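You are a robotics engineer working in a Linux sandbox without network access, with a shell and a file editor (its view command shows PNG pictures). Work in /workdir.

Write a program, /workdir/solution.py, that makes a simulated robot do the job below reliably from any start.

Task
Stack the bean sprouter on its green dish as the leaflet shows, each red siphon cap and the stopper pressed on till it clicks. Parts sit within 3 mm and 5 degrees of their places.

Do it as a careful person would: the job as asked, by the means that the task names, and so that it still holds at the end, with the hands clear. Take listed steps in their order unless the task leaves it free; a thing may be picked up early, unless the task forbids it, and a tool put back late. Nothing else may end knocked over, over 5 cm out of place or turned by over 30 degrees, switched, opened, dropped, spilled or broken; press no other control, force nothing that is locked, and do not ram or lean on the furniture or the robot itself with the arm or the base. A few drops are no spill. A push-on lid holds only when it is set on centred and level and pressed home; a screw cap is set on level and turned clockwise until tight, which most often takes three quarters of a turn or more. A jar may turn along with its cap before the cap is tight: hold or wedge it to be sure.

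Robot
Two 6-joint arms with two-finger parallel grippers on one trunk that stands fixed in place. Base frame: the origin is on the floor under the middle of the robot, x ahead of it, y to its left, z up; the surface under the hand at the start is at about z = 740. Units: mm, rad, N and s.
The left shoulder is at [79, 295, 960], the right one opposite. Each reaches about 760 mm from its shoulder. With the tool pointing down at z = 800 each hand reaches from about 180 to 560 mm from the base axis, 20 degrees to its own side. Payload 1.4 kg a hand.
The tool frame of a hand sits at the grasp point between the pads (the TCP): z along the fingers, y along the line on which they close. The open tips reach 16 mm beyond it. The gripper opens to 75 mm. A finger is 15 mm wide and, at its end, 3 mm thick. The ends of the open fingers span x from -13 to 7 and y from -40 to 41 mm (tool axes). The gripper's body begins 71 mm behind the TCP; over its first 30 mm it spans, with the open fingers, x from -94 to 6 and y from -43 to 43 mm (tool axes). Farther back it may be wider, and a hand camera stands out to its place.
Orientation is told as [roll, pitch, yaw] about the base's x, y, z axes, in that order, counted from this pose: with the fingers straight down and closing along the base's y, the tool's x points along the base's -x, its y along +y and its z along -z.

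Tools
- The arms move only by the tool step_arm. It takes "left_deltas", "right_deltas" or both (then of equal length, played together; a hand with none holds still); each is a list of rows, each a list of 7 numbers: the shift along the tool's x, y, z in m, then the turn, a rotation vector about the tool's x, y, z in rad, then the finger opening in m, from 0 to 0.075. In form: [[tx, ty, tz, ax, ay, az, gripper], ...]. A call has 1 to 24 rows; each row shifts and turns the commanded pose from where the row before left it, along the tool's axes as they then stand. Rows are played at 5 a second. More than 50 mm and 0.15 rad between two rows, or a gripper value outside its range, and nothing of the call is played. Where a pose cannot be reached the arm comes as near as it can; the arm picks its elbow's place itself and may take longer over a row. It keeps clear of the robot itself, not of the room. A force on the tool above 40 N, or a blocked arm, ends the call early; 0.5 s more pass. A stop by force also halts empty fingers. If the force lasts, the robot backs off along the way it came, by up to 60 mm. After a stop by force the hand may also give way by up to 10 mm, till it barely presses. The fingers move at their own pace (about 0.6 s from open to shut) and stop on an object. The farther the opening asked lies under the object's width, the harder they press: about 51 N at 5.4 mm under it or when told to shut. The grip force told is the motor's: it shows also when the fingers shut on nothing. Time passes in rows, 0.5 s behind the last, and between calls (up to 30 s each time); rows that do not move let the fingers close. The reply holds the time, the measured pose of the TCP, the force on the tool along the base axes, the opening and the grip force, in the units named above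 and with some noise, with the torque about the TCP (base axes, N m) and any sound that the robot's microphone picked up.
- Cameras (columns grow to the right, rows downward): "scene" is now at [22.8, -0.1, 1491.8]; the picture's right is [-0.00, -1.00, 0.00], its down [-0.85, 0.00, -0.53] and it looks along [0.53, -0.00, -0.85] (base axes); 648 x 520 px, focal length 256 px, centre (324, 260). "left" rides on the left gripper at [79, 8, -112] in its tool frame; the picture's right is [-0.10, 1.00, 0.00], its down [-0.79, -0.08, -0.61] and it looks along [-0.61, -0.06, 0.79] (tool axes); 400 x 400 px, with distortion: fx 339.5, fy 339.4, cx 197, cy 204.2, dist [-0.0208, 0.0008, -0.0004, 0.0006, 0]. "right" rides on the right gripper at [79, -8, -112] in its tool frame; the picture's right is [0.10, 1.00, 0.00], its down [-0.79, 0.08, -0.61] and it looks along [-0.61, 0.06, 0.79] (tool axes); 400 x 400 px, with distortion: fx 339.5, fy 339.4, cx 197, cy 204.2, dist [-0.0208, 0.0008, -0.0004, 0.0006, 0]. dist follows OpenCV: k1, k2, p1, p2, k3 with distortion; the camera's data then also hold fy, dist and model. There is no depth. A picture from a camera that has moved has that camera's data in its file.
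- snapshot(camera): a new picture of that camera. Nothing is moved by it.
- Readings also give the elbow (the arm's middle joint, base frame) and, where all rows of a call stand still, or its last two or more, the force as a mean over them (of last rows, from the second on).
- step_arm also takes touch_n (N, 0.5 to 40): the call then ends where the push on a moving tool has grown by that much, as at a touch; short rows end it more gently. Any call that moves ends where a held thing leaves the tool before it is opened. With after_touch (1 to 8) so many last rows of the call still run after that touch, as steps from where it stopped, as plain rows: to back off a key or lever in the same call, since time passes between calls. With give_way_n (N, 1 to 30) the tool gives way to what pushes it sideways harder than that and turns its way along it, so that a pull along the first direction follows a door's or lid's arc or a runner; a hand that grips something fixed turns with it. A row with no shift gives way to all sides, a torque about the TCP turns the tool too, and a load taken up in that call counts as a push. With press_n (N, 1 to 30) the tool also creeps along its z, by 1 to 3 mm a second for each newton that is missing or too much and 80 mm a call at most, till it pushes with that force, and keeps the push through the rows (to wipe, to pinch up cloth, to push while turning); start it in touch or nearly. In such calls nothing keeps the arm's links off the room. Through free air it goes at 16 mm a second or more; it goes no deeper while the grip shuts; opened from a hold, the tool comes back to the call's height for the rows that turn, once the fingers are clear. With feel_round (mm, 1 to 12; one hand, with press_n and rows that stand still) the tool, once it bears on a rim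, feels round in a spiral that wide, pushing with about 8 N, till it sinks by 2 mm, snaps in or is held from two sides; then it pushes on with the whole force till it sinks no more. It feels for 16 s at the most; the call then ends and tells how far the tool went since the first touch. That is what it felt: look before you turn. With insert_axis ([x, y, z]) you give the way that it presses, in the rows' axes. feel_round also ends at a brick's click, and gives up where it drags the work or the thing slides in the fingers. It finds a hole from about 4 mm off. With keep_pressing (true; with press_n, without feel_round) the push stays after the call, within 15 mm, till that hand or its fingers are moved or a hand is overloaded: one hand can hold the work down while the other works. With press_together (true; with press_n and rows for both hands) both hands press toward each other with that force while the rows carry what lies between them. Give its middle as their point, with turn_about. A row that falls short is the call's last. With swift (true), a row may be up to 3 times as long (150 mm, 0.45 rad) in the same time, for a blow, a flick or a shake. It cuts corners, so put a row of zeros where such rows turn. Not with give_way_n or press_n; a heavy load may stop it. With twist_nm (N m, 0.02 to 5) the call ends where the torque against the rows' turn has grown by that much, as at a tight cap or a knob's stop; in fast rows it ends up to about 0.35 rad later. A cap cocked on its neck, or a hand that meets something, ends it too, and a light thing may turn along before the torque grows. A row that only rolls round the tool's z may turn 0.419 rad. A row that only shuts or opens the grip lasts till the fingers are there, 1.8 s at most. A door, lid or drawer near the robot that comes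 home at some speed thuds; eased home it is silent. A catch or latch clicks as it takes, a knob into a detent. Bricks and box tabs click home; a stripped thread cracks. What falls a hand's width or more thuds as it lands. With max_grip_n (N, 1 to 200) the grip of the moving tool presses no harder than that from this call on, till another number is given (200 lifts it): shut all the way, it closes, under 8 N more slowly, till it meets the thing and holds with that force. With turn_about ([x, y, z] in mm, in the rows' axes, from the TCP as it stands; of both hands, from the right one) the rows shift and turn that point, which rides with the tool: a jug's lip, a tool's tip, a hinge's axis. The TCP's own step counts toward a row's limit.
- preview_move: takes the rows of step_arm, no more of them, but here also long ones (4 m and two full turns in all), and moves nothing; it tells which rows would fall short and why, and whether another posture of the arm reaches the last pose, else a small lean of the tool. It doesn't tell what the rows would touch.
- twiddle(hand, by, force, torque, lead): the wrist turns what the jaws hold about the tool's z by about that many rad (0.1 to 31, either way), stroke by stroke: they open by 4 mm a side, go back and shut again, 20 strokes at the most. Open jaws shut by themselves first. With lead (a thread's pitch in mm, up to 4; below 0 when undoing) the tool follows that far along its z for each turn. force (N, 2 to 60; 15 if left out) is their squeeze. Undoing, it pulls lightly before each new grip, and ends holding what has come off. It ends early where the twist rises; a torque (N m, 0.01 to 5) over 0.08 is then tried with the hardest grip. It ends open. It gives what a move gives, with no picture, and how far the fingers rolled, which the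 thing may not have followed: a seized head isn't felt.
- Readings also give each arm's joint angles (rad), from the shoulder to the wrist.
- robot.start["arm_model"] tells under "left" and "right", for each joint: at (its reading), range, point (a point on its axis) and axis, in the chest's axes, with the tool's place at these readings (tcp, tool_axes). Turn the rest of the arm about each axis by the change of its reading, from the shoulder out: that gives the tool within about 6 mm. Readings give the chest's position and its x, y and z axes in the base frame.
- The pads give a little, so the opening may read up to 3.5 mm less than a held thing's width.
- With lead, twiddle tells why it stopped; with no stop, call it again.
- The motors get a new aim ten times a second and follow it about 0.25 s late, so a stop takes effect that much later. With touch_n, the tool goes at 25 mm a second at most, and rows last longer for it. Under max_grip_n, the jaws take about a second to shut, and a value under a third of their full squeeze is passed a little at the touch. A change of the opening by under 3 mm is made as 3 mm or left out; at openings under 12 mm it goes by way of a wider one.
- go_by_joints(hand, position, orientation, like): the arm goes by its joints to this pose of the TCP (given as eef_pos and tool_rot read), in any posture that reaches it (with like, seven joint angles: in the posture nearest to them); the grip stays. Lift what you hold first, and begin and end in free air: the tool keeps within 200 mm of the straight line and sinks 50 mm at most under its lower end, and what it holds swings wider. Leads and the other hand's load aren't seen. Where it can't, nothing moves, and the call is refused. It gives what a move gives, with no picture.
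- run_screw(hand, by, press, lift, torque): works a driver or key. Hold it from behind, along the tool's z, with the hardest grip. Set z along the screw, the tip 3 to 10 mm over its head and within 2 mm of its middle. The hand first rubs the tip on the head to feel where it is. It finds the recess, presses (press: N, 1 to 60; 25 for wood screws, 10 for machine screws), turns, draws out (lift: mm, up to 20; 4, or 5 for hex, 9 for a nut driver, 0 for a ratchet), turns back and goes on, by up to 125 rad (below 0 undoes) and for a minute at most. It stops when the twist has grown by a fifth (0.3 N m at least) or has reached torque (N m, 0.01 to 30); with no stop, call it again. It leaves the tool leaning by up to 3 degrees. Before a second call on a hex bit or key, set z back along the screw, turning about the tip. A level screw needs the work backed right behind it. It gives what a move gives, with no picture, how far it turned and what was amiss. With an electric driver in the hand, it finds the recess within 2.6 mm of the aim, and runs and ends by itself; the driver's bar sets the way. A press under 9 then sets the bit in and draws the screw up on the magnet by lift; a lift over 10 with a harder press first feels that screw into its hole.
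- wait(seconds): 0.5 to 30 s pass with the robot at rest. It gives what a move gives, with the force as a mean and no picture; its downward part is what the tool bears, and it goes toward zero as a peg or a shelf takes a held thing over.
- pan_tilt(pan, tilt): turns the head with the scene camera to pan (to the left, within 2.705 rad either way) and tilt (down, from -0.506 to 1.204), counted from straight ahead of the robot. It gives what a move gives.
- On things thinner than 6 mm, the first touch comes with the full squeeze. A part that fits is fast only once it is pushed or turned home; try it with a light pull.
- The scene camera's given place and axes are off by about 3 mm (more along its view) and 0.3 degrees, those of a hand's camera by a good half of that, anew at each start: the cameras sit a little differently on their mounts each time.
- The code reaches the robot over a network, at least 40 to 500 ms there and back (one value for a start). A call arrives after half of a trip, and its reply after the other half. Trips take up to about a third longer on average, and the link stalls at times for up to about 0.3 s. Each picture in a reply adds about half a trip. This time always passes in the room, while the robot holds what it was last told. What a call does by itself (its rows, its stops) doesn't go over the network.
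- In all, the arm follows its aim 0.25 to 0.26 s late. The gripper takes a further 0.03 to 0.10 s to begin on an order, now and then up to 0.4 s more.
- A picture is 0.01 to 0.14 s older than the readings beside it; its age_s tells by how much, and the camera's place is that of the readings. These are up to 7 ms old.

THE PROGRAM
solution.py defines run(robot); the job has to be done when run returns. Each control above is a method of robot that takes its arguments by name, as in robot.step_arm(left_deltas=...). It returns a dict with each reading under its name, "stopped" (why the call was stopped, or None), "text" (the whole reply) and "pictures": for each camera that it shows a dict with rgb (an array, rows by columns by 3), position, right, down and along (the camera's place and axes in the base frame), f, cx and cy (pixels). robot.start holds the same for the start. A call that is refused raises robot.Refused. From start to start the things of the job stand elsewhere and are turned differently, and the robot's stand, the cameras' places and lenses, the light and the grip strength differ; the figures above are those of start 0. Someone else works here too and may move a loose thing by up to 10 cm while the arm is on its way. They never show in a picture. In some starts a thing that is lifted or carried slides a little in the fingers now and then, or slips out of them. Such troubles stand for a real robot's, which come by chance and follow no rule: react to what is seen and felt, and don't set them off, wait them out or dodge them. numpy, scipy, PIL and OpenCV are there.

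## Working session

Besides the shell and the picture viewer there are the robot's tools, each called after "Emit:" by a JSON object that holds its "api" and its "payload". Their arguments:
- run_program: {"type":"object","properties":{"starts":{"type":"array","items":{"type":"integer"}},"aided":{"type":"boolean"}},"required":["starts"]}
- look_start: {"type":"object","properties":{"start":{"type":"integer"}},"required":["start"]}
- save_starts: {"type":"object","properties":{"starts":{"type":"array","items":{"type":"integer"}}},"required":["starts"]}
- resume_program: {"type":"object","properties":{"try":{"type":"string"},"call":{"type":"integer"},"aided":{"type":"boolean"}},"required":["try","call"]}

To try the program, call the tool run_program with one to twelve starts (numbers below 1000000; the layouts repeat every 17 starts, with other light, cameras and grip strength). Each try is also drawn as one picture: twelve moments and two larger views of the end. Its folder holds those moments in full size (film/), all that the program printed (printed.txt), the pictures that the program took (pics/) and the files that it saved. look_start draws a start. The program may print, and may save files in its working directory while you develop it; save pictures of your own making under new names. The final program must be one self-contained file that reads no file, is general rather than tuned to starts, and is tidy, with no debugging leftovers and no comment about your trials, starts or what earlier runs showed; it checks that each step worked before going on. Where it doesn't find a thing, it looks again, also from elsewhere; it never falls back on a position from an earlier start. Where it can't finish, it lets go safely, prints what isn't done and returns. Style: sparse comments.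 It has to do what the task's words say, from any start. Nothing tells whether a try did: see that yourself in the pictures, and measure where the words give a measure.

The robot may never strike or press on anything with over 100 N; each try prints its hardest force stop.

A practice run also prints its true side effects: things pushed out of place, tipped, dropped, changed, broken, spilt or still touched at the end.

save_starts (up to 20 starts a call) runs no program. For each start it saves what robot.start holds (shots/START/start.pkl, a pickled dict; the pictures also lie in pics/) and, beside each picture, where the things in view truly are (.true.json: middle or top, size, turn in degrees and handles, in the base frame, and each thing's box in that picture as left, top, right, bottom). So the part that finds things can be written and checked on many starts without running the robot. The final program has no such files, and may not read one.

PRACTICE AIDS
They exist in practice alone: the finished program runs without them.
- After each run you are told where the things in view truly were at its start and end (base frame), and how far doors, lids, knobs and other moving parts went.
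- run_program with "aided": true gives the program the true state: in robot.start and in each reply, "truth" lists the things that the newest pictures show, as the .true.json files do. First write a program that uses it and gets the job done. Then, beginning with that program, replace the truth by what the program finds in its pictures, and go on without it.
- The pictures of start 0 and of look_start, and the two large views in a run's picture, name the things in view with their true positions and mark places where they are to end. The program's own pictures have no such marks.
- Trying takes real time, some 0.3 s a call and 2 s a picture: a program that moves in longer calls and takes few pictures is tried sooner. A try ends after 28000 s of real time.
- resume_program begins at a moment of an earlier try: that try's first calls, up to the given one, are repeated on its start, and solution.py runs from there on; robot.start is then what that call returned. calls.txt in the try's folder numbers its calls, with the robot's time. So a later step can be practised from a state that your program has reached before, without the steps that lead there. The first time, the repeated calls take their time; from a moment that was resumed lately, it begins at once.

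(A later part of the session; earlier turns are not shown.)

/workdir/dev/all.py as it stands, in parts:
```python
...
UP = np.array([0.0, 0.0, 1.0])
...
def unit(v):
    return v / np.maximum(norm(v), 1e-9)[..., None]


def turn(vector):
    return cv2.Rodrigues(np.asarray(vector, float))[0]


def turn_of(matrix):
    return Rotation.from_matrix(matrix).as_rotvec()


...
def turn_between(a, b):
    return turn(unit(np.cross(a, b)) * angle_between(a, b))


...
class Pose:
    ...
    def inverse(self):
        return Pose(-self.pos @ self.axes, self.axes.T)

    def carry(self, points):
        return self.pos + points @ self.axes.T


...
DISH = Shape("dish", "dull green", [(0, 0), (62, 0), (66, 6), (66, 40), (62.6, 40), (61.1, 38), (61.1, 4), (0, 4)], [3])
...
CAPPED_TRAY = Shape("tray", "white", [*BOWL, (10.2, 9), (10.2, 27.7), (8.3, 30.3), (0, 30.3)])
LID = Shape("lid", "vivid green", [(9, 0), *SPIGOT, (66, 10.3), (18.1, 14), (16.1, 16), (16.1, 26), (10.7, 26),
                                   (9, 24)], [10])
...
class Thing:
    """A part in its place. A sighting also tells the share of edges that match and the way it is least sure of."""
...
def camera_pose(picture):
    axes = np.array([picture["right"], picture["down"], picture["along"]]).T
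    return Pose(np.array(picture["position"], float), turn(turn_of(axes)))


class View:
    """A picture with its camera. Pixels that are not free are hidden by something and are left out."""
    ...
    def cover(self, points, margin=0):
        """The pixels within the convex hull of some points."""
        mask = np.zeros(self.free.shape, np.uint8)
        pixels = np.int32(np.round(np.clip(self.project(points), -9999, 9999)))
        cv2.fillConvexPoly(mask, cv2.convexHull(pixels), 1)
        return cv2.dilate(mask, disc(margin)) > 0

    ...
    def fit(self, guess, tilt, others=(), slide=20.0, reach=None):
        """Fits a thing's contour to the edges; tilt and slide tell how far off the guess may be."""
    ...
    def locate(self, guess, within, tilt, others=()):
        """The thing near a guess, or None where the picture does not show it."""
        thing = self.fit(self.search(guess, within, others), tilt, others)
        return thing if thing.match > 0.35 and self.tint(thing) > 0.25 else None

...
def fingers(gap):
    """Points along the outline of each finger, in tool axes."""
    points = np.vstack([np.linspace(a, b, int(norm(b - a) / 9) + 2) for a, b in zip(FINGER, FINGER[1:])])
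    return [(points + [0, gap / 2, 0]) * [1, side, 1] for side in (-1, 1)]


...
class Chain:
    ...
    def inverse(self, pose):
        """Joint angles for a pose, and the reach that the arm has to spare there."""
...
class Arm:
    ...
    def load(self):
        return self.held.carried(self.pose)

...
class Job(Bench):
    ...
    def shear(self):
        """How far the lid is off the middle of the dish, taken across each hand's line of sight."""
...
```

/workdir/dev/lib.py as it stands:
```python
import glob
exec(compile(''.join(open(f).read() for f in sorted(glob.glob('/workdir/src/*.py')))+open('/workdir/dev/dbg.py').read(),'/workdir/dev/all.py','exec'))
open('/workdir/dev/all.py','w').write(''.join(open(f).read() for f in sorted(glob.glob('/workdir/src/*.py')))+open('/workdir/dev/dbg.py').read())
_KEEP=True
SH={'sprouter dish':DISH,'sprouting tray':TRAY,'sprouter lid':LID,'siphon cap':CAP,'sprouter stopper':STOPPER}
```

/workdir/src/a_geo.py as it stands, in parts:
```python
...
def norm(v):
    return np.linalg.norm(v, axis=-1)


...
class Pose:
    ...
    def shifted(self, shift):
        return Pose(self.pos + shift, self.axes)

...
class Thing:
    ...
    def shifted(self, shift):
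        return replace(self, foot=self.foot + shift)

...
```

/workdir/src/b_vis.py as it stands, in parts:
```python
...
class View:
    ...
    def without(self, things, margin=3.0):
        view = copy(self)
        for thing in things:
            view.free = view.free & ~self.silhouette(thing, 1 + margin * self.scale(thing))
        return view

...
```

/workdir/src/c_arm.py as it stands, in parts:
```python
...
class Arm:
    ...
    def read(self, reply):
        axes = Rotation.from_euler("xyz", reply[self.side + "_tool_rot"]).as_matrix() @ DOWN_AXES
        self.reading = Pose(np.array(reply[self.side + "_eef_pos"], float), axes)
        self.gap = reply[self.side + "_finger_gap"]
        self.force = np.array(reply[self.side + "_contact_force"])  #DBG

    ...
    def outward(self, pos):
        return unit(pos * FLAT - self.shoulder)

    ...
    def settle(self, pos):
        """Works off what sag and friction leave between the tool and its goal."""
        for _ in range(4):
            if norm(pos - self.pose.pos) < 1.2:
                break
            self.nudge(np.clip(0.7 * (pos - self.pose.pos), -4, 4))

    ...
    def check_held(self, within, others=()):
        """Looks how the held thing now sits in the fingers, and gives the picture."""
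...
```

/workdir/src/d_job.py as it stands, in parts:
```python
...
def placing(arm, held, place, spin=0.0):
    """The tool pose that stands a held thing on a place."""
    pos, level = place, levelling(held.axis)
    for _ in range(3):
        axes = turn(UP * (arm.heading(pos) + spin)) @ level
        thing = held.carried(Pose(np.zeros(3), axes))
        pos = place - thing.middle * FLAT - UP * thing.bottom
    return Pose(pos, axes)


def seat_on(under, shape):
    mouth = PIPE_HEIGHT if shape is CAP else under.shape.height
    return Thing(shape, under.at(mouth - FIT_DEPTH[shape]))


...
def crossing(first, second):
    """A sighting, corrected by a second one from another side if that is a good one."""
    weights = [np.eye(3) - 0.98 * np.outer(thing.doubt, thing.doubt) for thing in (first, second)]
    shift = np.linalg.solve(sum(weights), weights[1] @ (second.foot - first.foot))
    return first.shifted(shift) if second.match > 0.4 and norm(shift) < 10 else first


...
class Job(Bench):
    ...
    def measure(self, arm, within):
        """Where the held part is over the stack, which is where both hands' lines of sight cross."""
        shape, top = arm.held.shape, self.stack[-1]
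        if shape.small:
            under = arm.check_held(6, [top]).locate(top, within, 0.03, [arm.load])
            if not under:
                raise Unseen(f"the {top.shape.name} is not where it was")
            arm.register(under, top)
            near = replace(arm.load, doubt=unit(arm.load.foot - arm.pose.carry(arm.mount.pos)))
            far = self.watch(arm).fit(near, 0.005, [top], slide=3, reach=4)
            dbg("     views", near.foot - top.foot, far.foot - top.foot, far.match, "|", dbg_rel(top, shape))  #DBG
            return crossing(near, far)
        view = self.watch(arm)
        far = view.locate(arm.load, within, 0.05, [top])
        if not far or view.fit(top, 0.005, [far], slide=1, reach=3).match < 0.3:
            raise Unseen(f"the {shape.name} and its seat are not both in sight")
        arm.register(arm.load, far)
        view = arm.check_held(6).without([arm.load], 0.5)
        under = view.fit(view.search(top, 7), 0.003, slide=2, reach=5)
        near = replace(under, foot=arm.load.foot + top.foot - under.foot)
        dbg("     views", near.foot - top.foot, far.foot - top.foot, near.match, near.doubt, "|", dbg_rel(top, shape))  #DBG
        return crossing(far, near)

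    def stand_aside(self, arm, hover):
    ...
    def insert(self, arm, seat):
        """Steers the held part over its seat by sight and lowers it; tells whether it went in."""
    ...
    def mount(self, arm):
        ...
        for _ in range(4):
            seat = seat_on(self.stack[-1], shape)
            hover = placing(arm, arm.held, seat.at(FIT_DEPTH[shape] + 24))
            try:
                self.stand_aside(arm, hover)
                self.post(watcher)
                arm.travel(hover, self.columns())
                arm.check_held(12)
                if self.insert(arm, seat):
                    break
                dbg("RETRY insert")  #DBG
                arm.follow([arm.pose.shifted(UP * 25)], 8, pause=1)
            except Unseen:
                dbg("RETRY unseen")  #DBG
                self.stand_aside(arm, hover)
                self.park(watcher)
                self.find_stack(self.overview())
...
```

View /workdir/m0.png

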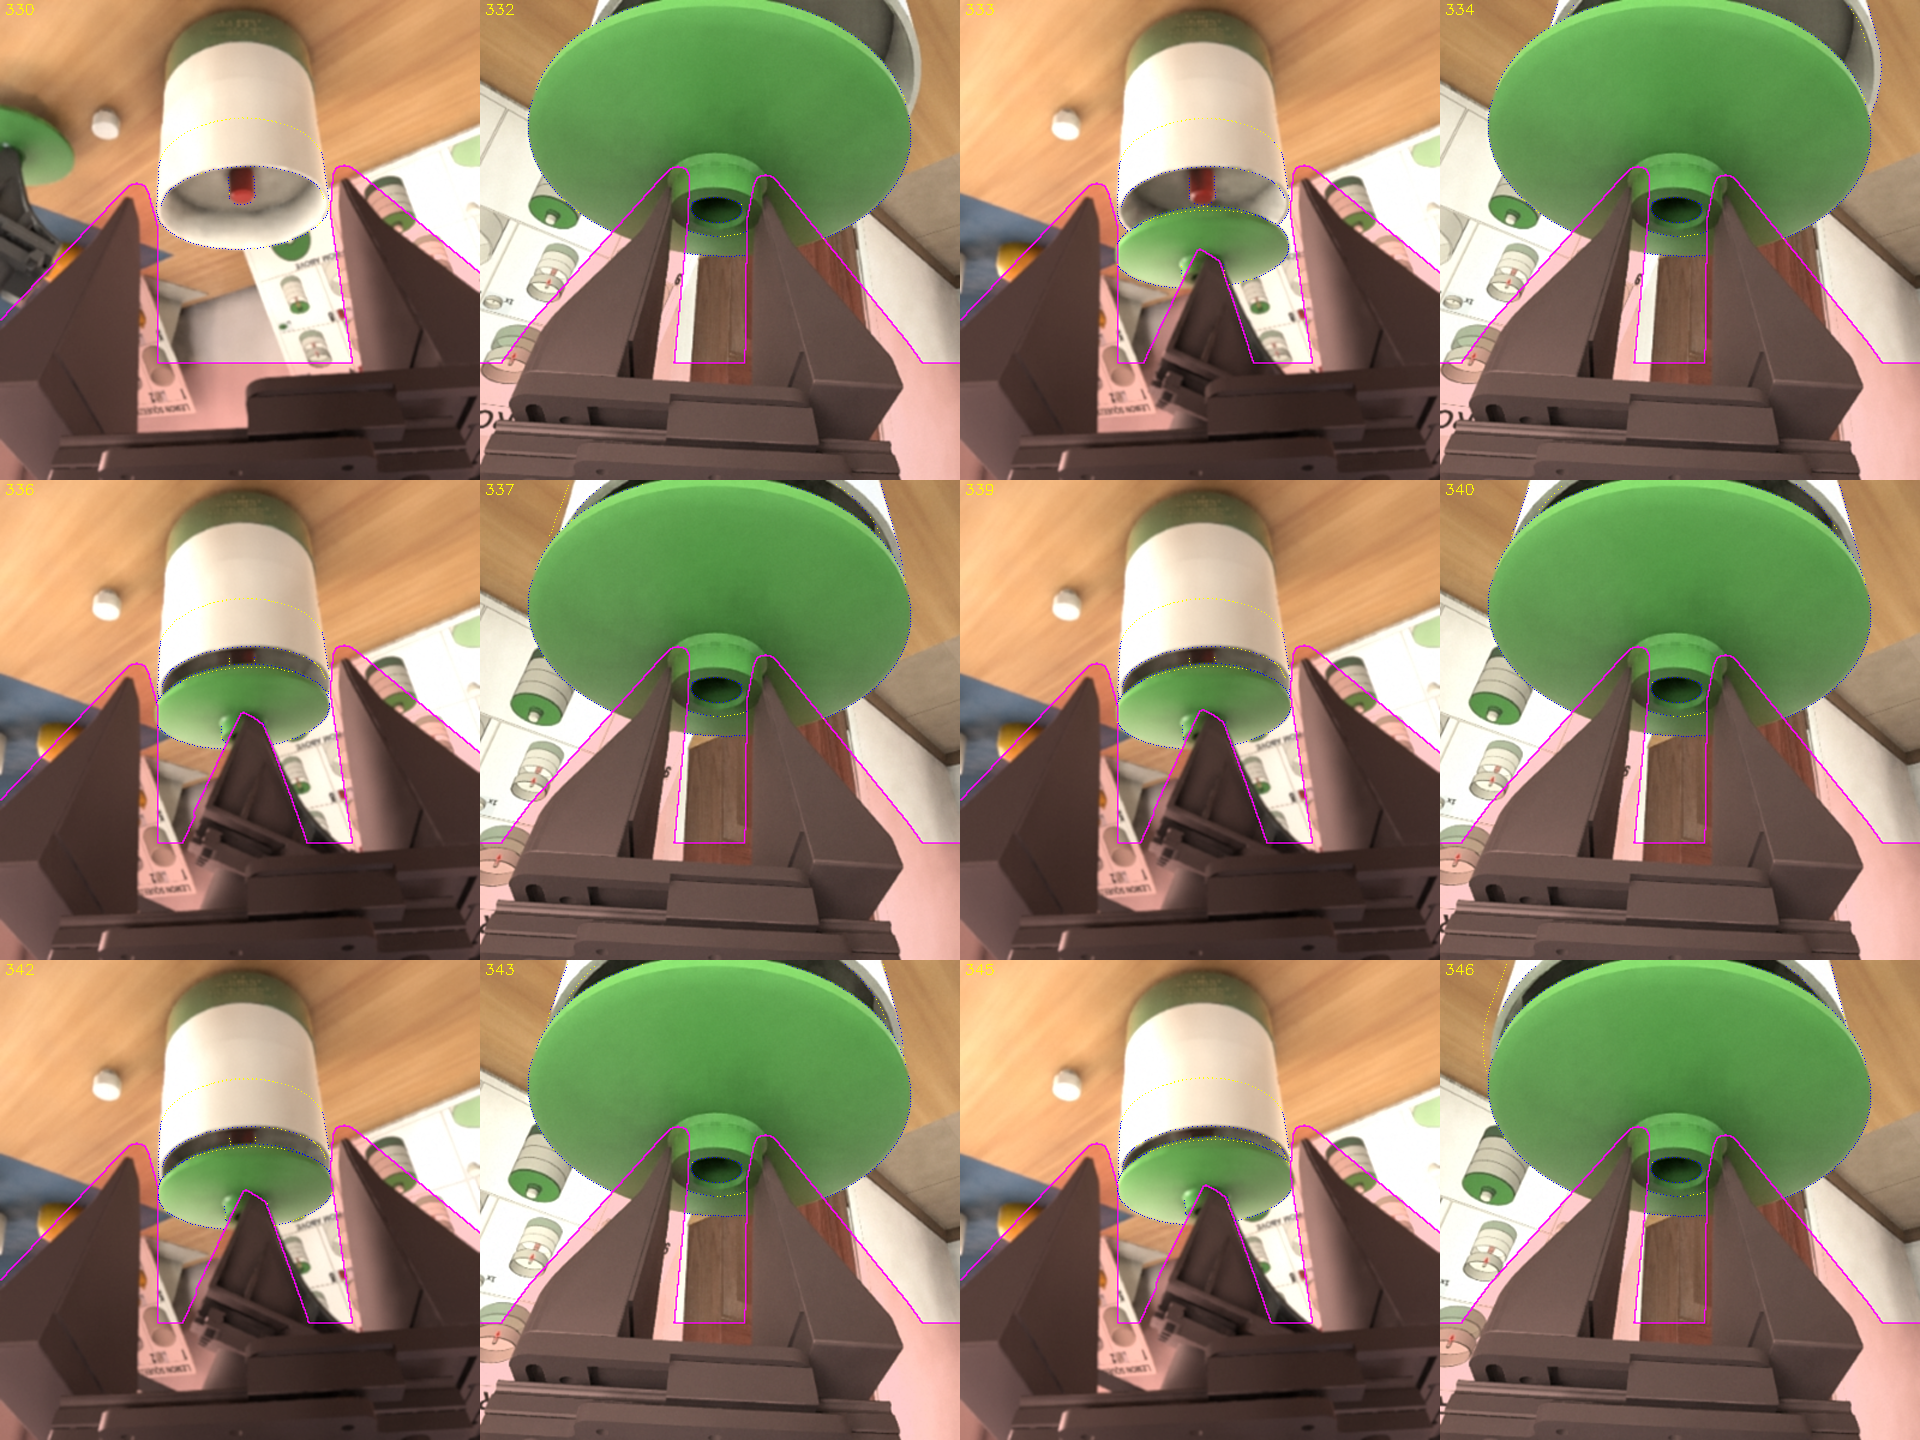

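```bash
cd /workdir && cat > dev/t18.py <<'E'
from lib import *
import lib,pickle,sys
lib._KEEP=False
np.set_printoptions(precision=1,suppress=True)
data=pickle.load(open('/workdir/dev/shear.pkl','rb'))
R=[]
for d,i,side,p,st in data:
    v=View(p,camera_pose(p))
    v.free[int(v.centre[1] + 0.29 * v.focal[1]):] = False
    sg=1 if side=='left' else -1
    mount=Pose(np.array([79,8*sg,-112.]),turn(turn_of(np.array([[-.1*sg,1,0],[-.79,-.08*sg,-.61],[-.61,-.06*sg,.79]]).T)))
    cam=camera_pose(p); back=mount.inverse(); tool=Pose(cam.carry(back.pos),cam.axes@back.axes)
    for f in fingers(75): v.free&=~v.cover(tool.carry(f),9)
    shapes=[DISH,CAPPED_TRAY,CAPPED_TRAY,CAPPED_TRAY,LID]
    zs=740+np.array([0,33.2,70.4,107.6,144.8])
    stack=[Thing(s,np.r_[st[-1,:2],z]) for s,z in zip(shapes,zs)]
    lid=v.locate(stack[-1],35,0.1)
    if not lid or lid.match<0.7: continue
    level=turn_between(lid.axis,UP); fr=Pose(stack[-1].foot-level@lid.foot,level)
    v.eye,v.axes=fr.carry(v.eye),fr.axes@v.axes
    ac=unit(np.cross(UP,stack[0].foot-v.eye))
    true=(st[-1]-st[0])@ac
    dish=v.fit(stack[0],1e-4,stack[1:],reach=6)
    e1=(stack[0].foot-dish.foot)@ac
    rolls=[]
    for k,t in enumerate(stack[:-1]):
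        t0=v.fit(t,1e-4,[s for s in stack if s is not t],reach=5,slide=3)
        f=v.fit(t0,0.03,[s for s in stack if s is not t],reach=2,slide=3)
        rolls.append(f.axis@ac*135)
    R.append([e1-true,*(e1-np.array(rolls)-true)])
    print(d,i,side,'true %.1f'%true,'err',np.array(R[-1]),'%.2f %.2f'%(lid.match,dish.match))
R=np.array(R); np.set_printoptions(precision=2)
print(np.sqrt((R**2).mean(0)),'mean',np.sqrt((R.mean(1)**2).mean()),'median',np.sqrt((np.median(R,1)**2).mean()),abs(R[:,0]).max(),abs(R.mean(1)).max(),abs(np.median(R,1)).max())
E
cd dev && python3 t18.py | cut -c1-100 | tail -70
```

```text
012_start23 345 right true -4.2 err [4.2 4.2 4.1 5.3 5.4] 0.99 0.00
012_start23 351 right true -4.2 err [4.2 4.2 3.2 4.  5.9] 0.87 0.00
012_start23 354 right true -4.2 err [4.2 4.2 3.6 5.7 5.7] 0.87 0.00
012_start23 357 right true -4.2 err [4.2 4.2 3.7 5.7 5.3] 0.87 0.00
016_start43 321 right true -0.0 err [ 0.1  0.1 -0.3  0.5  0.3] 0.97 0.53
016_start43 345 right true -0.0 err [0.5 0.1 0.1 0.6 0.7] 0.79 0.60
016_start44 302 left true 0.9 err [1.3 3.1 0.9 1.4 1.2] 0.86 0.73
016_start44 320 right true -2.6 err [-0.8  0.8 -0.4 -0.3 -0.4] 0.93 0.70
016_start44 337 right true -3.4 err [-0.7  1.8 -0.3 -0.4  1.1] 0.75 0.67
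016_start45 317 left true 4.2 err [-1.2 -1.4 -1.7 -2.7 -2.9] 0.81 0.57
016_start45 335 left true 4.2 err [-1.6 -1.6 -3.  -3.  -3.7] 0.87 0.60
016_start45 341 left true 4.2 err [-1.8 -1.6 -2.7 -2.9 -3.5] 0.84 0.59
016_start45 351 left true 4.8 err [-2.1 -2.1 -3.3 -4.  -3.6] 0.77 0.62
016_start46 327 left true 1.3 err [ 1.1 -0.2  0.4  0.5  0.3] 0.90 0.56
016_start46 330 left true 1.3 err [ 0.9 -0.4  0.8  0.2  0.2] 0.88 0.56
016_start46 355 left true 0.8 err [ 0.3 -1.1 -0.7 -0.1  0.9] 0.73 0.71
016_start48 346 left true 0.8 err [1.  0.4 0.6 1.1 0.5] 0.90 0.71
016_start48 349 left true 0.8 err [0.9 0.2 0.5 1.3 0.3] 0.95 0.74
016_start48 366 left true 0.8 err [ 0.4 -0.1  0.1  0.6 -0.2] 0.80 0.71
016_start51 333 right true 0.1 err [ 0.5 -0.2  0.5  0.7 -0.1] 0.95 0.77
016_start51 336 right true 0.1 err [ 0.5 -0.1  0.8  0.3 -0.5] 0.91 0.75
016_start51 352 right true -2.7 err [0.3 0.9 0.8 0.8 0.1] 0.75 0.71
016_start51 358 right true 0.0 err [-1.  -0.2 -0.3 -0.5 -0.5] 0.74 0.73
016_start55 332 left true 0.6 err [ 0.  -2.7 -0.5  0.5  2. ] 0.87 0.50
016_start55 352 right true -0.6 err [0.6 0.1 0.8 0.7 0.9] 0.92 0.73
016_start55 365 right true -2.0 err [ 0.   0.5  0.7 -0.   1.2] 0.78 0.68
018_start52 485 left true -2.4 err [0.7 4.2 1.3 1.9 0.7] 0.87 0.51
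018_start52 506 right true 2.7 err [-0.2 -0.2 -0.4 -1.3 -1.4] 0.93 0.87
018_start52 509 right true 2.7 err [-0.1  0.2 -0.4 -0.9 -1.3] 0.90 0.90
018_start52 512 right true 2.7 err [-0.1  0.1 -0.1 -1.  -1.1] 0.88 0.90
018_start52 527 left true -2.4 err [0.2 3.7 1.2 1.8 1. ] 0.74 0.52
018_start52 530 right true 2.7 err [-0.3  0.1 -0.2 -0.9 -2.1] 0.74 0.92
018_start52 541 right true 1.2 err [-0.  -0.3  0.1 -0.3 -0.6] 0.73 0.94
018_start52 557 left true 0.0 err [ 0.6  0.4  0.2  0.8 -0.6] 0.76 0.75
018_start53 298 left true 0.1 err [-0.2  1.6 -0.9 -0.1  0.2] 0.84 0.82
018_start53 317 right true 4.2 err [-0.6 -1.  -0.9 -2.1 -2.6] 0.94 0.67
018_start53 323 right true 4.2 err [-0.7 -0.5 -1.2 -2.2 -1.7] 0.91 0.71
018_start53 338 left true -0.4 err [-0.2  1.4 -0.6 -0.6  1.2] 0.82 0.85
018_start53 352 right true 4.2 err [-0.4 -0.6 -1.4  0.4 -2.7] 0.77 0.60
018_start53 364 left true 0.8 err [-0.3 -0.6 -1.3  0.2 -0.6] 0.81 0.78
018_start54 303 right true 2.8 err [-1.3 -1.2 -1.8 -2.4 -3.3] 0.84 0.51
018_start54 322 left true 0.3 err [-0.1 -0.2 -0.2  0.3 -0.8] 0.88 0.91
018_start54 342 left true -0.3 err [ 0.6  0.6  0.7  1.9 -0.6] 0.78 0.77
018_start54 345 right true 3.5 err [-0.9 -0.9 -1.4 -1.8 -2.5] 0.82 0.66
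018_start54 358 right true 3.5 err [-1.1 -0.5 -1.4 -2.6 -2.7] 0.76 0.58
018_start54 370 left true -0.6 err [ 0.  -0.2  0.1  0.9 -0.2] 0.79 0.66
019_start52 352 left true -1.6 err [0.2 2.  0.4 1.  0.6] 0.86 0.57
019_start52 372 right true 3.5 err [-0.9 -2.  -1.6 -2.1 -1.9] 0.93 0.86
019_start52 392 left true -2.4 err [0.5 2.5 0.8 1.5 1.5] 0.75 0.61
019_start52 395 right true 2.7 err [-0.8 -1.9 -1.  -2.3 -1.1] 0.75 0.83
019_start52 407 right true 1.2 err [-0.1 -0.3 -0.1 -1.  -0.8] 0.73 0.92
019_start52 421 left true -0.6 err [ 0.7  1.3  0.8  1.1 -0.4] 0.75 0.67
019_start56 288 right true 1.6 err [ 0.1 -1.3 -0.6 -0.  -0. ] 0.86 0.94
019_start56 306 right true 1.6 err [-0.1 -1.7 -0.7 -0.5 -0.5] 0.92 0.95
019_start56 330 left true -2.7 err [1.7 2.1 1.3 2.5 2. ] 0.81 0.88
019_start56 333 right true 0.2 err [-0.3 -0.8 -0.2 -0.5 -0.2] 0.76 0.90
[1.36 1.77 1.45 1.99 2.12] mean 1.6343884987046438 median 1.5429272219844938 4.220919976624412 4.685
```

```bash
cd /workdir && cat > dev/ed.py <<'E'
A,B,C,D=['/workdir/src/'+x for x in('a_geo.py','b_vis.py','c_arm.py','d_job.py')]
def sub(f,a,b):
    s=open(f).read(); assert s.count(a)==1,(f,a,s.count(a)); open(f,'w').write(s.replace(a,b))
def cut(f,a,b,new):
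    s=open(f).read(); i=s.index(a); j=s.index(b,i); open(f,'w').write(s[:i]+new+s[j:])
E
PYTHONPATH=dev python3 - <<'E'
from ed import *
sub(D,'''        view = arm.check_held(6).without([arm.load], 0.5)
''','''        if shape is LID:
            return far
        view = arm.check_held(6).without([arm.load], 0.5)
''')
sub(D,'''            return crossing(near, far)
''','''            return crossing(near, far) if far.match > 0.5 else near
''')
sub(D,'''        return crossing(far, near)
''','''        return crossing(far, near) if near.match > 0.28 else far
''')
sub(D,'''    """A sighting, corrected by a second one from another side if that is a good one."""''','''    """A sighting, corrected by a second one from another side."""''')
sub(D,"if second.match > 0.4 and norm(shift) < 10","if norm(shift) < 10")
sub(D,'''        for _ in range(4):
            seat = seat_on(self.stack[-1], shape)''','''        for beyond in (0, 0, 2.5, -2.5):
            seat = seat_on(self.stack[-1], shape)''')
sub(D,"if self.insert(arm, seat):","if self.insert(arm, seat.shifted(watcher.outward(seat.foot) * beyond)):")
sub(D,'''        for _ in range(3):
            shear = self.shear()
            if norm(shear) < 1.7:''','''        for allowed in (0.8, 1.5, 1.8):
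            shear = self.shear()
            if norm(shear) < allowed:''')
E
dev/build.sh
cat > dev/verdict.py <<'E'
"""verdict.py RUNPREFIX: end state from the last truth in each log"""
import glob,pickle,sys,numpy as np
for d in sorted(glob.glob('/workdir/runs/'+sys.argv[1]+'*')):
    N=open(d+'/notes.txt').read()
    print(d[14:], 'snaps',N.count('heard: snap'),'thuds',N.count('thud'),'left',N.count('left the tool'),'stops',N.count('stopped in'),'trouble',N.count('TROUBLE'),'retry',N.count('RETRY'),[l.split('SHEAR')[1].split(']')[0]+']' for l in N.split('\n') if 'SHEAR' in l])
E
```

```text
1352 solution.py
```

Emit:
{"api": "run_program", "payload": {"starts": [57,58,59,60,61,62,63,64,65,66,67,68], "aided": true}}

```text
start 57: the program ran to its end; ended at 634 s after 391 calls; force stops 0; side effects: none; picture: runs/020_start57/film.png
truly, at the start (base frame, mm): sprouter dish middle [503.0, 38.0, 760.0], turned -2.0 degrees; sprouting tray middle [311.0, 301.0, 762.0], turned -11.0 degrees; sprouting tray middle [515.0, 353.0, 762.0], turned -31.0 degrees; sprouting tray middle [559.0, -176.0, 762.0], turned 108.0 degrees; sprouter lid middle [354.0, -175.0, 753.0], turned 31.0 degrees; siphon cap middle [330.0, 38.0, 751.0], turned -86.0 degrees; siphon cap middle [622.0, 151.0, 751.0], turned 18.0 degrees; siphon cap middle [289.0, 122.0, 751.0], turned -21.0 degrees; sprouter stopper middle [407.0, 139.0, 752.0], turned 153.0 degrees; squeezer strainer middle [340.0, -350.0, 754.0], turned -90.0 degrees; squeezer cover middle [530.0, -360.0, 777.0], turned -90.0 degrees
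truly, at the end (base frame, mm): sprouter dish middle [439.0, 13.0, 760.0], turned 0.0 degrees; sprouting tray middle [439.0, 14.0, 795.0], turned -30.0 degrees; sprouting tray middle [438.0, 15.0, 832.0], turned -65.0 degrees; sprouting tray middle [439.0, 14.0, 869.0], turned 123.0 degrees; sprouter lid middle [439.0, 13.0, 897.0], turned 48.0 degrees; sprouter stopper middle [439.0, 13.0, 912.0], turned 100.0 degrees; lemon cone middle [310.0, -460.0, 765.0], turned -90.0 degrees; lime cone middle [310.0, -550.0, 757.0], turned -90.0 degrees; squeezer jug middle [430.0, -470.0, 774.0], turned -90.0 degrees; squeezer strainer middle [340.0, -350.0, 754.0], turned -90.0 degrees; squeezer cover middle [530.0, -360.0, 777.0], turned -90.0 degrees
[163] TROUBLE the grip on the siphon cap failed

start 58: the program ran to its end; ended at 880 s after 455 calls; force stops 0; side effects: none; picture: runs/020_start58/film.png
truly, at the start (base frame, mm): sprouter dish middle [598.0, -52.0, 760.0], turned 26.0 degrees; sprouting tray middle [417.0, 121.0, 762.0], turned 91.0 degrees; sprouting tray middle [610.0, 233.0, 762.0], turned 75.0 degrees; sprouting tray middle [589.0, -241.0, 762.0], turned -177.0 degrees; sprouter lid middle [425.0, -307.0, 753.0], turned 12.0 degrees; siphon cap middle [468.0, 4.0, 751.0], turned 100.0 degrees; siphon cap middle [468.0, -157.0, 751.0], turned 168.0 degrees; siphon cap middle [389.0, -50.0, 751.0], turned 136.0 degrees; sprouter stopper middle [461.0, -64.0, 752.0], turned 85.0 degrees; squeezer strainer middle [440.0, -450.0, 754.0], turned -90.0 degrees; lemon cone middle [410.0, -560.0, 765.0], turned -90.0 degrees
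truly, at the end (base frame, mm): sprouter dish middle [432.0, -41.0, 760.0], turned 54.0 degrees; sprouting tray middle [431.0, -41.0, 795.0], turned 85.0 degrees; sprouting tray middle [430.0, -41.0, 869.0], turned 28.0 degrees; sprouting tray middle [430.0, -41.0, 832.0], turned -149.0 degrees; sprouter lid middle [432.0, -41.0, 897.0], turned 48.0 degrees; sprouter stopper middle [432.0, -41.0, 912.0], turned 85.0 degrees; lemon cone middle [410.0, -560.0, 765.0], turned -90.0 degrees; squeezer strainer middle [440.0, -450.0, 754.0], turned -90.0 degrees; lime cone middle [410.0, -650.0, 757.0], turned -90.0 degrees; squeezer jug middle [530.0, -570.0, 774.0], turned -90.0 degrees; squeezer cover middle [630.0, -460.0, 777.0], turned -90.0 degrees
[9] TROUBLE the siphon cap is not where it was

start 59: the program ran to its end; ended at 659 s after 391 calls; force stops 0; side effects: none; picture: runs/020_start59/film.png
truly, at the start (base frame, mm): sprouter dish middle [547.0, 52.0, 760.0], turned -67.0 degrees; sprouting tray middle [302.0, 242.0, 762.0], turned -5.0 degrees; sprouting tray middle [524.0, 246.0, 762.0], turned 26.0 degrees; sprouting tray middle [523.0, -254.0, 762.0], turned 92.0 degrees; sprouter lid middle [344.0, -228.0, 753.0], turned 73.0 degrees; siphon cap middle [300.0, -63.0, 751.0], turned -117.0 degrees; siphon cap middle [411.0, 123.0, 751.0], turned 31.0 degrees; siphon cap middle [341.0, 86.0, 751.0], turned 129.0 degrees; sprouter stopper middle [361.0, -23.0, 752.0], turned 164.0 degrees; squeezer strainer middle [340.0, -400.0, 754.0], turned -90.0 degrees
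truly, at the end (base frame, mm): sprouter dish middle [466.0, 4.0, 760.0], turned -118.0 degrees; sprouting tray middle [465.0, 4.0, 795.0], turned -2.0 degrees; sprouting tray middle [463.0, 3.0, 869.0], turned -6.0 degrees; sprouting tray middle [464.0, 4.0, 832.0], turned 122.0 degrees; sprouter lid middle [464.0, 3.0, 897.0], turned 95.0 degrees; sprouter stopper middle [464.0, 3.0, 912.0], turned 177.0 degrees; lemon cone middle [310.0, -510.0, 765.0], turned -90.0 degrees; lime cone middle [310.0, -600.0, 757.0], turned -90.0 degrees; squeezer strainer middle [340.0, -400.0, 754.0], turned -90.0 degrees; squeezer jug middle [430.0, -520.0, 774.0], turned -90.0 degrees; squeezer cover middle [530.0, -410.0, 777.0], turned -90.0 degrees
[17] TROUBLE the grip on the dish failed

start 60: the program ran to its end; ended at 653 s after 393 calls; force stops 0; side effects: none; picture: runs/020_start60/film.png
truly, at the start (base frame, mm): sprouter dish middle [489.0, 106.0, 760.0], turned -76.0 degrees; sprouting tray middle [323.0, 291.0, 762.0], turned 85.0 degrees; sprouting tray middle [553.0, 305.0, 762.0], turned 72.0 degrees; sprouting tray middle [546.0, -150.0, 762.0], turned 92.0 degrees; sprouter lid middle [354.0, -188.0, 753.0], turned -68.0 degrees; siphon cap middle [486.0, -4.0, 751.0], turned -173.0 degrees; siphon cap middle [412.0, -44.0, 751.0], turned 140.0 degrees; siphon cap middle [356.0, -23.0, 751.0], turned -114.0 degrees; sprouter stopper middle [276.0, -68.0, 752.0], turned 7.0 degrees; squeezer strainer middle [340.0, -350.0, 754.0], turned -90.0 degrees; bean sprouter leaflet middle [759.0, 99.0, 873.0], turned -93.0 degrees; squeezer cover middle [530.0, -360.0, 777.0], turned -90.0 degrees; lemon cone middle [310.0, -460.0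, 765.0], turned -90.0 degrees
truly, at the end (base frame, mm): sprouter dish middle [444.0, 60.0, 760.0], turned -72.0 degrees; sprouting tray middle [443.0, 60.0, 795.0], turned 69.0 degrees; sprouting tray middle [442.0, 59.0, 832.0], turned 53.0 degrees; sprouting tray middle [442.0, 60.0, 869.0], turned 108.0 degrees; sprouter lid middle [443.0, 60.0, 897.0], turned -46.0 degrees; sprouter stopper middle [443.0, 60.0, 912.0], turned 35.0 degrees; lemon cone middle [310.0, -460.0, 765.0], turned -90.0 degrees; lime cone middle [310.0, -550.0, 757.0], turned -90.0 degrees; squeezer strainer middle [340.0, -350.0, 754.0], turned -90.0 degrees; squeezer jug middle [430.0, -470.0, 774.0], turned -90.0 degrees; squeezer cover middle [530.0, -360.0, 777.0], turned -90.0 degrees

start 61: the program ran to its end; ended at 644 s after 385 calls; force stops 0; side effects: none; picture: runs/020_start61/film.png
truly, at the start (base frame, mm): sprouter dish middle [606.0, 71.0, 760.0], turned 157.0 degrees; sprouting tray middle [407.0, 368.0, 762.0], turned 171.0 degrees; sprouting tray middle [644.0, 333.0, 762.0], turned 136.0 degrees; sprouting tray middle [651.0, -122.0, 762.0], turned -107.0 degrees; sprouter lid middle [438.0, -135.0, 753.0], turned 82.0 degrees; siphon cap middle [522.0, 428.0, 751.0], turned -168.0 degrees; siphon cap middle [468.0, 108.0, 751.0], turned -65.0 degrees; siphon cap middle [424.0, 109.0, 751.0], turned 37.0 degrees; sprouter stopper middle [378.0, 19.0, 752.0], turned 142.0 degrees; squeezer strainer middle [440.0, -300.0, 754.0], turned -90.0 degrees; lemon cone middle [410.0, -410.0, 765.0], turned -90.0 degrees
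truly, at the end (base frame, mm): sprouter dish middle [486.0, 27.0, 760.0], turned 142.0 degrees; sprouting tray middle [485.0, 27.0, 795.0], turned 136.0 degrees; sprouting tray middle [484.0, 26.0, 832.0], turned 75.0 degrees; sprouting tray middle [484.0, 26.0, 869.0], turned -84.0 degrees; sprouter lid middle [485.0, 27.0, 897.0], turned 96.0 degrees; sprouter stopper middle [485.0, 27.0, 912.0], turned 168.0 degrees; lemon cone middle [410.0, -410.0, 765.0], turned -90.0 degrees; lime cone middle [410.0, -500.0, 757.0], turned -90.0 degrees; squeezer strainer middle [440.0, -300.0, 754.0], turned -90.0 degrees; squeezer jug middle [530.0, -420.0, 774.0], turned -90.0 degrees

start 62: the program ran to its end; ended at 991 s after 565 calls; force stops 0; side effects: none; picture: runs/020_start62/film.png
truly, at the start (base frame, mm): sprouter dish middle [577.0, -44.0, 760.0], turned 87.0 degrees; sprouting tray middle [423.0, 158.0, 762.0], turned -65.0 degrees; sprouting tray middle [617.0, 203.0, 762.0], turned 96.0 degrees; sprouting tray middle [642.0, -232.0, 762.0], turned 8.0 degrees; sprouter lid middle [383.0, -271.0, 753.0], turned -155.0 degrees; siphon cap middle [393.0, -58.0, 751.0], turned 103.0 degrees; siphon cap middle [319.0, -41.0, 751.0], turned -16.0 degrees; siphon cap middle [400.0, 22.0, 751.0], turned 48.0 degrees; sprouter stopper middle [533.0, -227.0, 752.0], turned -67.0 degrees; squeezer strainer middle [390.0, -450.0, 754.0], turned -90.0 degrees
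truly, at the end (base frame, mm): sprouter dish middle [507.0, -12.0, 760.0], turned 106.0 degrees; sprouting tray middle [508.0, -13.0, 795.0], turned -71.0 degrees; sprouting tray middle [508.0, -14.0, 832.0], turned 55.0 degrees; sprouting tray middle [507.0, -14.0, 869.0], turned 45.0 degrees; sprouter lid middle [509.0, -13.0, 897.0], turned -135.0 degrees; sprouter stopper middle [509.0, -13.0, 912.0], turned -42.0 degrees; lemon cone middle [360.0, -560.0, 765.0], turned -90.0 degrees; squeezer strainer middle [390.0, -450.0, 754.0], turned -90.0 degrees; lime cone middle [360.0, -650.0, 757.0], turned -90.0 degrees; squeezer jug middle [480.0, -570.0, 774.0], turned -90.0 degrees; squeezer cover middle [580.0, -460.0, 777.0], turned -90.0 degrees
[16] TROUBLE the right arm stopped: the part has slipped out
[122] TROUBLE no click was heard
[259] TROUBLE no click was heard
[326] TROUBLE the grip on the tray failed
[392] TROUBLE the grip on the siphon cap failed
[452] TROUBLE the right arm stopped: the part has slipped out

start 63: the program ran to its end; ended at 684 s after 395 calls; force stops 0; side effects: none; picture: runs/020_start63/film.png
truly, at the start (base frame, mm): sprouter dish middle [625.0, 6.0, 760.0], turned -6.0 degrees; sprouting tray middle [455.0, 205.0, 762.0], turned -137.0 degrees; sprouting tray middle [670.0, 194.0, 762.0], turned 77.0 degrees; sprouting tray middle [662.0, -285.0, 762.0], turned -43.0 degrees; sprouter lid middle [462.0, -306.0, 753.0], turned -17.0 degrees; siphon cap middle [467.0, -192.0, 751.0], turned -169.0 degrees; siphon cap middle [403.0, -137.0, 751.0], turned 124.0 degrees; siphon cap middle [510.0, -117.0, 751.0], turned 154.0 degrees; sprouter stopper middle [469.0, 40.0, 752.0], turned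 61.0 degrees; lemon cone middle [410.0, -560.0, 765.0], turned -90.0 degrees; squeezer strainer middle [440.0, -450.0, 754.0], turned -90.0 degrees; lime cone middle [410.0, -650.0, 757.0], turned -90.0 degrees; squeezer jug middle [530.0, -570.0, 774.0], turned -90.0 degrees; squeezer cover middle [630.0, -460.0, 777.0], turned -90.0 degrees
truly, at the end (base frame, mm): sprouter dish middle [440.0, 0.0, 760.0], turned 17.0 degrees; sprouting tray middle [439.0, 0.0, 795.0], turned -148.0 degrees; sprouting tray middle [438.0, -1.0, 869.0], turned 45.0 degrees; sprouting tray middle [438.0, -1.0, 832.0], turned -5.0 degrees; sprouter lid middle [439.0, -1.0, 897.0], turned 21.0 degrees; sprouter stopper middle [439.0, -1.0, 912.0], turned 68.0 degrees; lemon cone middle [410.0, -560.0, 765.0], turned -90.0 degrees; squeezer strainer middle [440.0, -450.0, 754.0], turned -90.0 degrees; lime cone middle [410.0, -650.0, 757.0], turned -90.0 degrees; squeezer jug middle [530.0, -570.0, 774.0], turned -90.0 degrees; squeezer cover middle [630.0, -460.0, 777.0], turned -90.0 degrees
[7] TROUBLE the stopper is not where it was

start 64: the program ran to its end; ended at 687 s after 402 calls; force stops 0; side effects: none; picture: runs/020_start64/film.png
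truly, at the start (base frame, mm): sprouter dish middle [481.0, 45.0, 760.0], turned -91.0 degrees; sprouting tray middle [375.0, 243.0, 762.0], turned -87.0 degrees; sprouting tray middle [563.0, 257.0, 762.0], turned -71.0 degrees; sprouting tray middle [574.0, -180.0, 762.0], turned -177.0 degrees; sprouter lid middle [368.0, -157.0, 753.0], turned -161.0 degrees; siphon cap middle [268.0, 27.0, 751.0], turned 149.0 degrees; siphon cap middle [619.0, 96.0, 751.0], turned -31.0 degrees; siphon cap middle [316.0, 139.0, 751.0], turned 77.0 degrees; sprouter stopper middle [586.0, -18.0, 752.0], turned 117.0 degrees; squeezer strainer middle [340.0, -350.0, 754.0], turned -90.0 degrees; squeezer cover middle [530.0, -360.0, 777.0], turned -90.0 degrees
truly, at the end (base frame, mm): sprouter dish middle [434.0, 16.0, 760.0], turned -88.0 degrees; sprouting tray middle [433.0, 16.0, 795.0], turned -102.0 degrees; sprouting tray middle [432.0, 15.0, 832.0], turned -92.0 degrees; sprouting tray middle [431.0, 16.0, 869.0], turned -137.0 degrees; sprouter lid middle [432.0, 16.0, 897.0], turned -147.0 degrees; sprouter stopper middle [432.0, 16.0, 912.0], turned 177.0 degrees; lemon cone middle [310.0, -460.0, 765.0], turned -90.0 degrees; lime cone middle [310.0, -550.0, 757.0], turned -90.0 degrees; squeezer jug middle [430.0, -470.0, 774.0], turned -90.0 degrees; squeezer strainer middle [340.0, -350.0, 754.0], turned -90.0 degrees; squeezer cover middle [530.0, -360.0, 777.0], turned -90.0 degrees

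start 65: the program ran to its end; ended at 805 s after 435 calls; force stops 0; side effects: none; picture: runs/020_start65/film.png
truly, at the start (base frame, mm): sprouter dish middle [510.0, 20.0, 760.0], turned -90.0 degrees; sprouting tray middle [376.0, 226.0, 762.0], turned -88.0 degrees; sprouting tray middle [570.0, 205.0, 762.0], turned -90.0 degrees; sprouting tray middle [626.0, -164.0, 762.0], turned 111.0 degrees; sprouter lid middle [383.0, -254.0, 753.0], turned 174.0 degrees; siphon cap middle [588.0, 326.0, 751.0], turned -147.0 degrees; siphon cap middle [409.0, 66.0, 751.0], turned 120.0 degrees; siphon cap middle [665.0, 63.0, 751.0], turned -84.0 degrees; sprouter stopper middle [409.0, -63.0, 752.0], turned 47.0 degrees; squeezer strainer middle [390.0, -400.0, 754.0], turned -90.0 degrees
truly, at the end (base frame, mm): sprouter dish middle [427.0, -17.0, 760.0], turned -110.0 degrees; sprouting tray middle [426.0, -18.0, 795.0], turned -105.0 degrees; sprouting tray middle [425.0, -18.0, 832.0], turned -122.0 degrees; sprouting tray middle [426.0, -18.0, 869.0], turned 144.0 degrees; sprouter lid middle [426.0, -17.0, 897.0], turned -157.0 degrees; sprouter stopper middle [426.0, -17.0, 912.0], turned 52.0 degrees; lemon cone middle [360.0, -510.0, 765.0], turned -90.0 degrees; squeezer strainer middle [390.0, -400.0, 754.0], turned -90.0 degrees; lime cone middle [360.0, -600.0, 757.0], turned -90.0 degrees; squeezer jug middle [480.0, -520.0, 774.0], turned -90.0 degrees; squeezer cover middle [580.0, -410.0, 777.0], turned -90.0 degrees
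[47] TROUBLE the siphon cap is not where it was
[53] TROUBLE the siphon cap is not where it was

start 66: the program ran to its end; ended at 693 s after 424 calls; force stops 0; side effects: none; picture: runs/020_start66/film.png
truly, at the start (base frame, mm): sprouter dish middle [541.0, -96.0, 760.0], turned -176.0 degrees; sprouting tray middle [438.0, 152.0, 762.0], turned 179.0 degrees; sprouting tray middle [621.0, 137.0, 762.0], turned 96.0 degrees; sprouting tray middle [658.0, -318.0, 762.0], turned -60.0 degrees; sprouter lid middle [452.0, -349.0, 753.0], turned 102.0 degrees; siphon cap middle [405.0, -171.0, 751.0], turned 78.0 degrees; siphon cap middle [403.0, 4.0, 751.0], turned -105.0 degrees; siphon cap middle [490.0, 41.0, 751.0], turned -60.0 degrees; sprouter stopper middle [435.0, -72.0, 752.0], turned -93.0 degrees; lemon cone middle [410.0, -610.0, 765.0], turned -90.0 degrees; squeezer strainer middle [440.0, -500.0, 754.0], turned -90.0 degrees; lime cone middle [410.0, -700.0, 757.0], turned -90.0 degrees; squeezer jug middle [530.0, -620.0, 774.0], turned -90.0 degrees
truly, at the end (base frame, mm): sprouter dish middle [434.0, -59.0, 760.0], turned -167.0 degrees; sprouting tray middle [433.0, -58.0, 795.0], turned 164.0 degrees; sprouting tray middle [432.0, -58.0, 832.0], turned 55.0 degrees; sprouting tray middle [433.0, -59.0, 869.0], turned -14.0 degrees; sprouter lid middle [433.0, -59.0, 897.0], turned 142.0 degrees; sprouter stopper middle [433.0, -59.0, 912.0], turned -49.0 degrees; lemon cone middle [410.0, -610.0, 765.0], turned -90.0 degrees; squeezer strainer middle [440.0, -500.0, 754.0], turned -90.0 degrees; lime cone middle [410.0, -700.0, 757.0], turned -90.0 degrees; squeezer jug middle [530.0, -620.0, 774.0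], turned -90.0 degrees; squeezer cover middle [630.0, -510.0, 777.0], turned -90.0 degrees

start 67: the program ran to its end; ended at 718 s after 424 calls; force stops 0; side effects: none; picture: runs/020_start67/film.png
truly, at the start (base frame, mm): sprouter dish middle [517.0, 22.0, 760.0], turned -91.0 degrees; sprouting tray middle [375.0, 214.0, 762.0], turned -41.0 degrees; sprouting tray middle [627.0, 220.0, 762.0], turned -29.0 degrees; sprouting tray middle [616.0, -273.0, 762.0], turned -169.0 degrees; sprouter lid middle [409.0, -223.0, 753.0], turned 175.0 degrees; siphon cap middle [556.0, -148.0, 751.0], turned 48.0 degrees; siphon cap middle [392.0, -2.0, 751.0], turned -144.0 degrees; siphon cap middle [604.0, -99.0, 751.0], turned 70.0 degrees; sprouter stopper middle [501.0, 144.0, 752.0], turned 105.0 degrees; squeezer strainer middle [390.0, -400.0, 754.0], turned -90.0 degrees; squeezer cover middle [580.0, -410.0, 777.0], turned -90.0 degrees
truly, at the end (base frame, mm): sprouter dish middle [438.0, -1.0, 760.0], turned -101.0 degrees; sprouting tray middle [437.0, -1.0, 795.0], turned -52.0 degrees; sprouting tray middle [436.0, 0.0, 869.0], turned -80.0 degrees; sprouting tray middle [436.0, -1.0, 832.0], turned -80.0 degrees; sprouter lid middle [437.0, -1.0, 897.0], turned -158.0 degrees; sprouter stopper middle [437.0, -1.0, 912.0], turned 88.0 degrees; lemon cone middle [360.0, -510.0, 765.0], turned -90.0 degrees; lime cone middle [360.0, -600.0, 757.0], turned -90.0 degrees; squeezer strainer middle [390.0, -400.0, 754.0], turned -90.0 degrees; squeezer jug middle [480.0, -520.0, 774.0], turned -90.0 degrees; squeezer cover middle [580.0, -410.0, 777.0], turned -90.0 degrees

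start 68: the program ran to its end; ended at 880 s after 441 calls; force stops 0; side effects: none; picture: runs/020_start68/film.png
truly, at the start (base frame, mm): sprouter dish middle [596.0, 84.0, 760.0], turned -179.0 degrees; sprouting tray middle [404.0, 274.0, 762.0], turned -109.0 degrees; sprouting tray middle [645.0, 252.0, 762.0], turned 70.0 degrees; sprouting tray middle [594.0, -196.0, 762.0], turned 13.0 degrees; sprouter lid middle [401.0, -212.0, 753.0], turned 124.0 degrees; siphon cap middle [436.0, 153.0, 751.0], turned -67.0 degrees; siphon cap middle [364.0, 121.0, 751.0], turned 53.0 degrees; siphon cap middle [503.0, -50.0, 751.0], turned 4.0 degrees; sprouter stopper middle [456.0, 87.0, 752.0], turned 174.0 degrees; squeezer strainer middle [390.0, -400.0, 754.0], turned -90.0 degrees
truly, at the end (base frame, mm): sprouter dish middle [443.0, -11.0, 760.0], turned 143.0 degrees; sprouting tray middle [442.0, -11.0, 795.0], turned -132.0 degrees; sprouting tray middle [442.0, -12.0, 869.0], turned 11.0 degrees; sprouting tray middle [442.0, -12.0, 832.0], turned 39.0 degrees; sprouter lid middle [442.0, -11.0, 897.0], turned 146.0 degrees; sprouter stopper middle [442.0, -11.0, 912.0], turned -137.0 degrees; lemon cone middle [360.0, -510.0, 765.0], turned -90.0 degrees; lime cone middle [360.0, -600.0, 757.0], turned -90.0 degrees; squeezer strainer middle [390.0, -400.0, 754.0], turned -90.0 degrees; squeezer jug middle [480.0, -520.0, 774.0], turned -90.0 degrees; squeezer cover middle [580.0, -410.0, 777.0], turned -90.0 degrees
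[36] TROUBLE the left arm stopped: the part has slipped out
```

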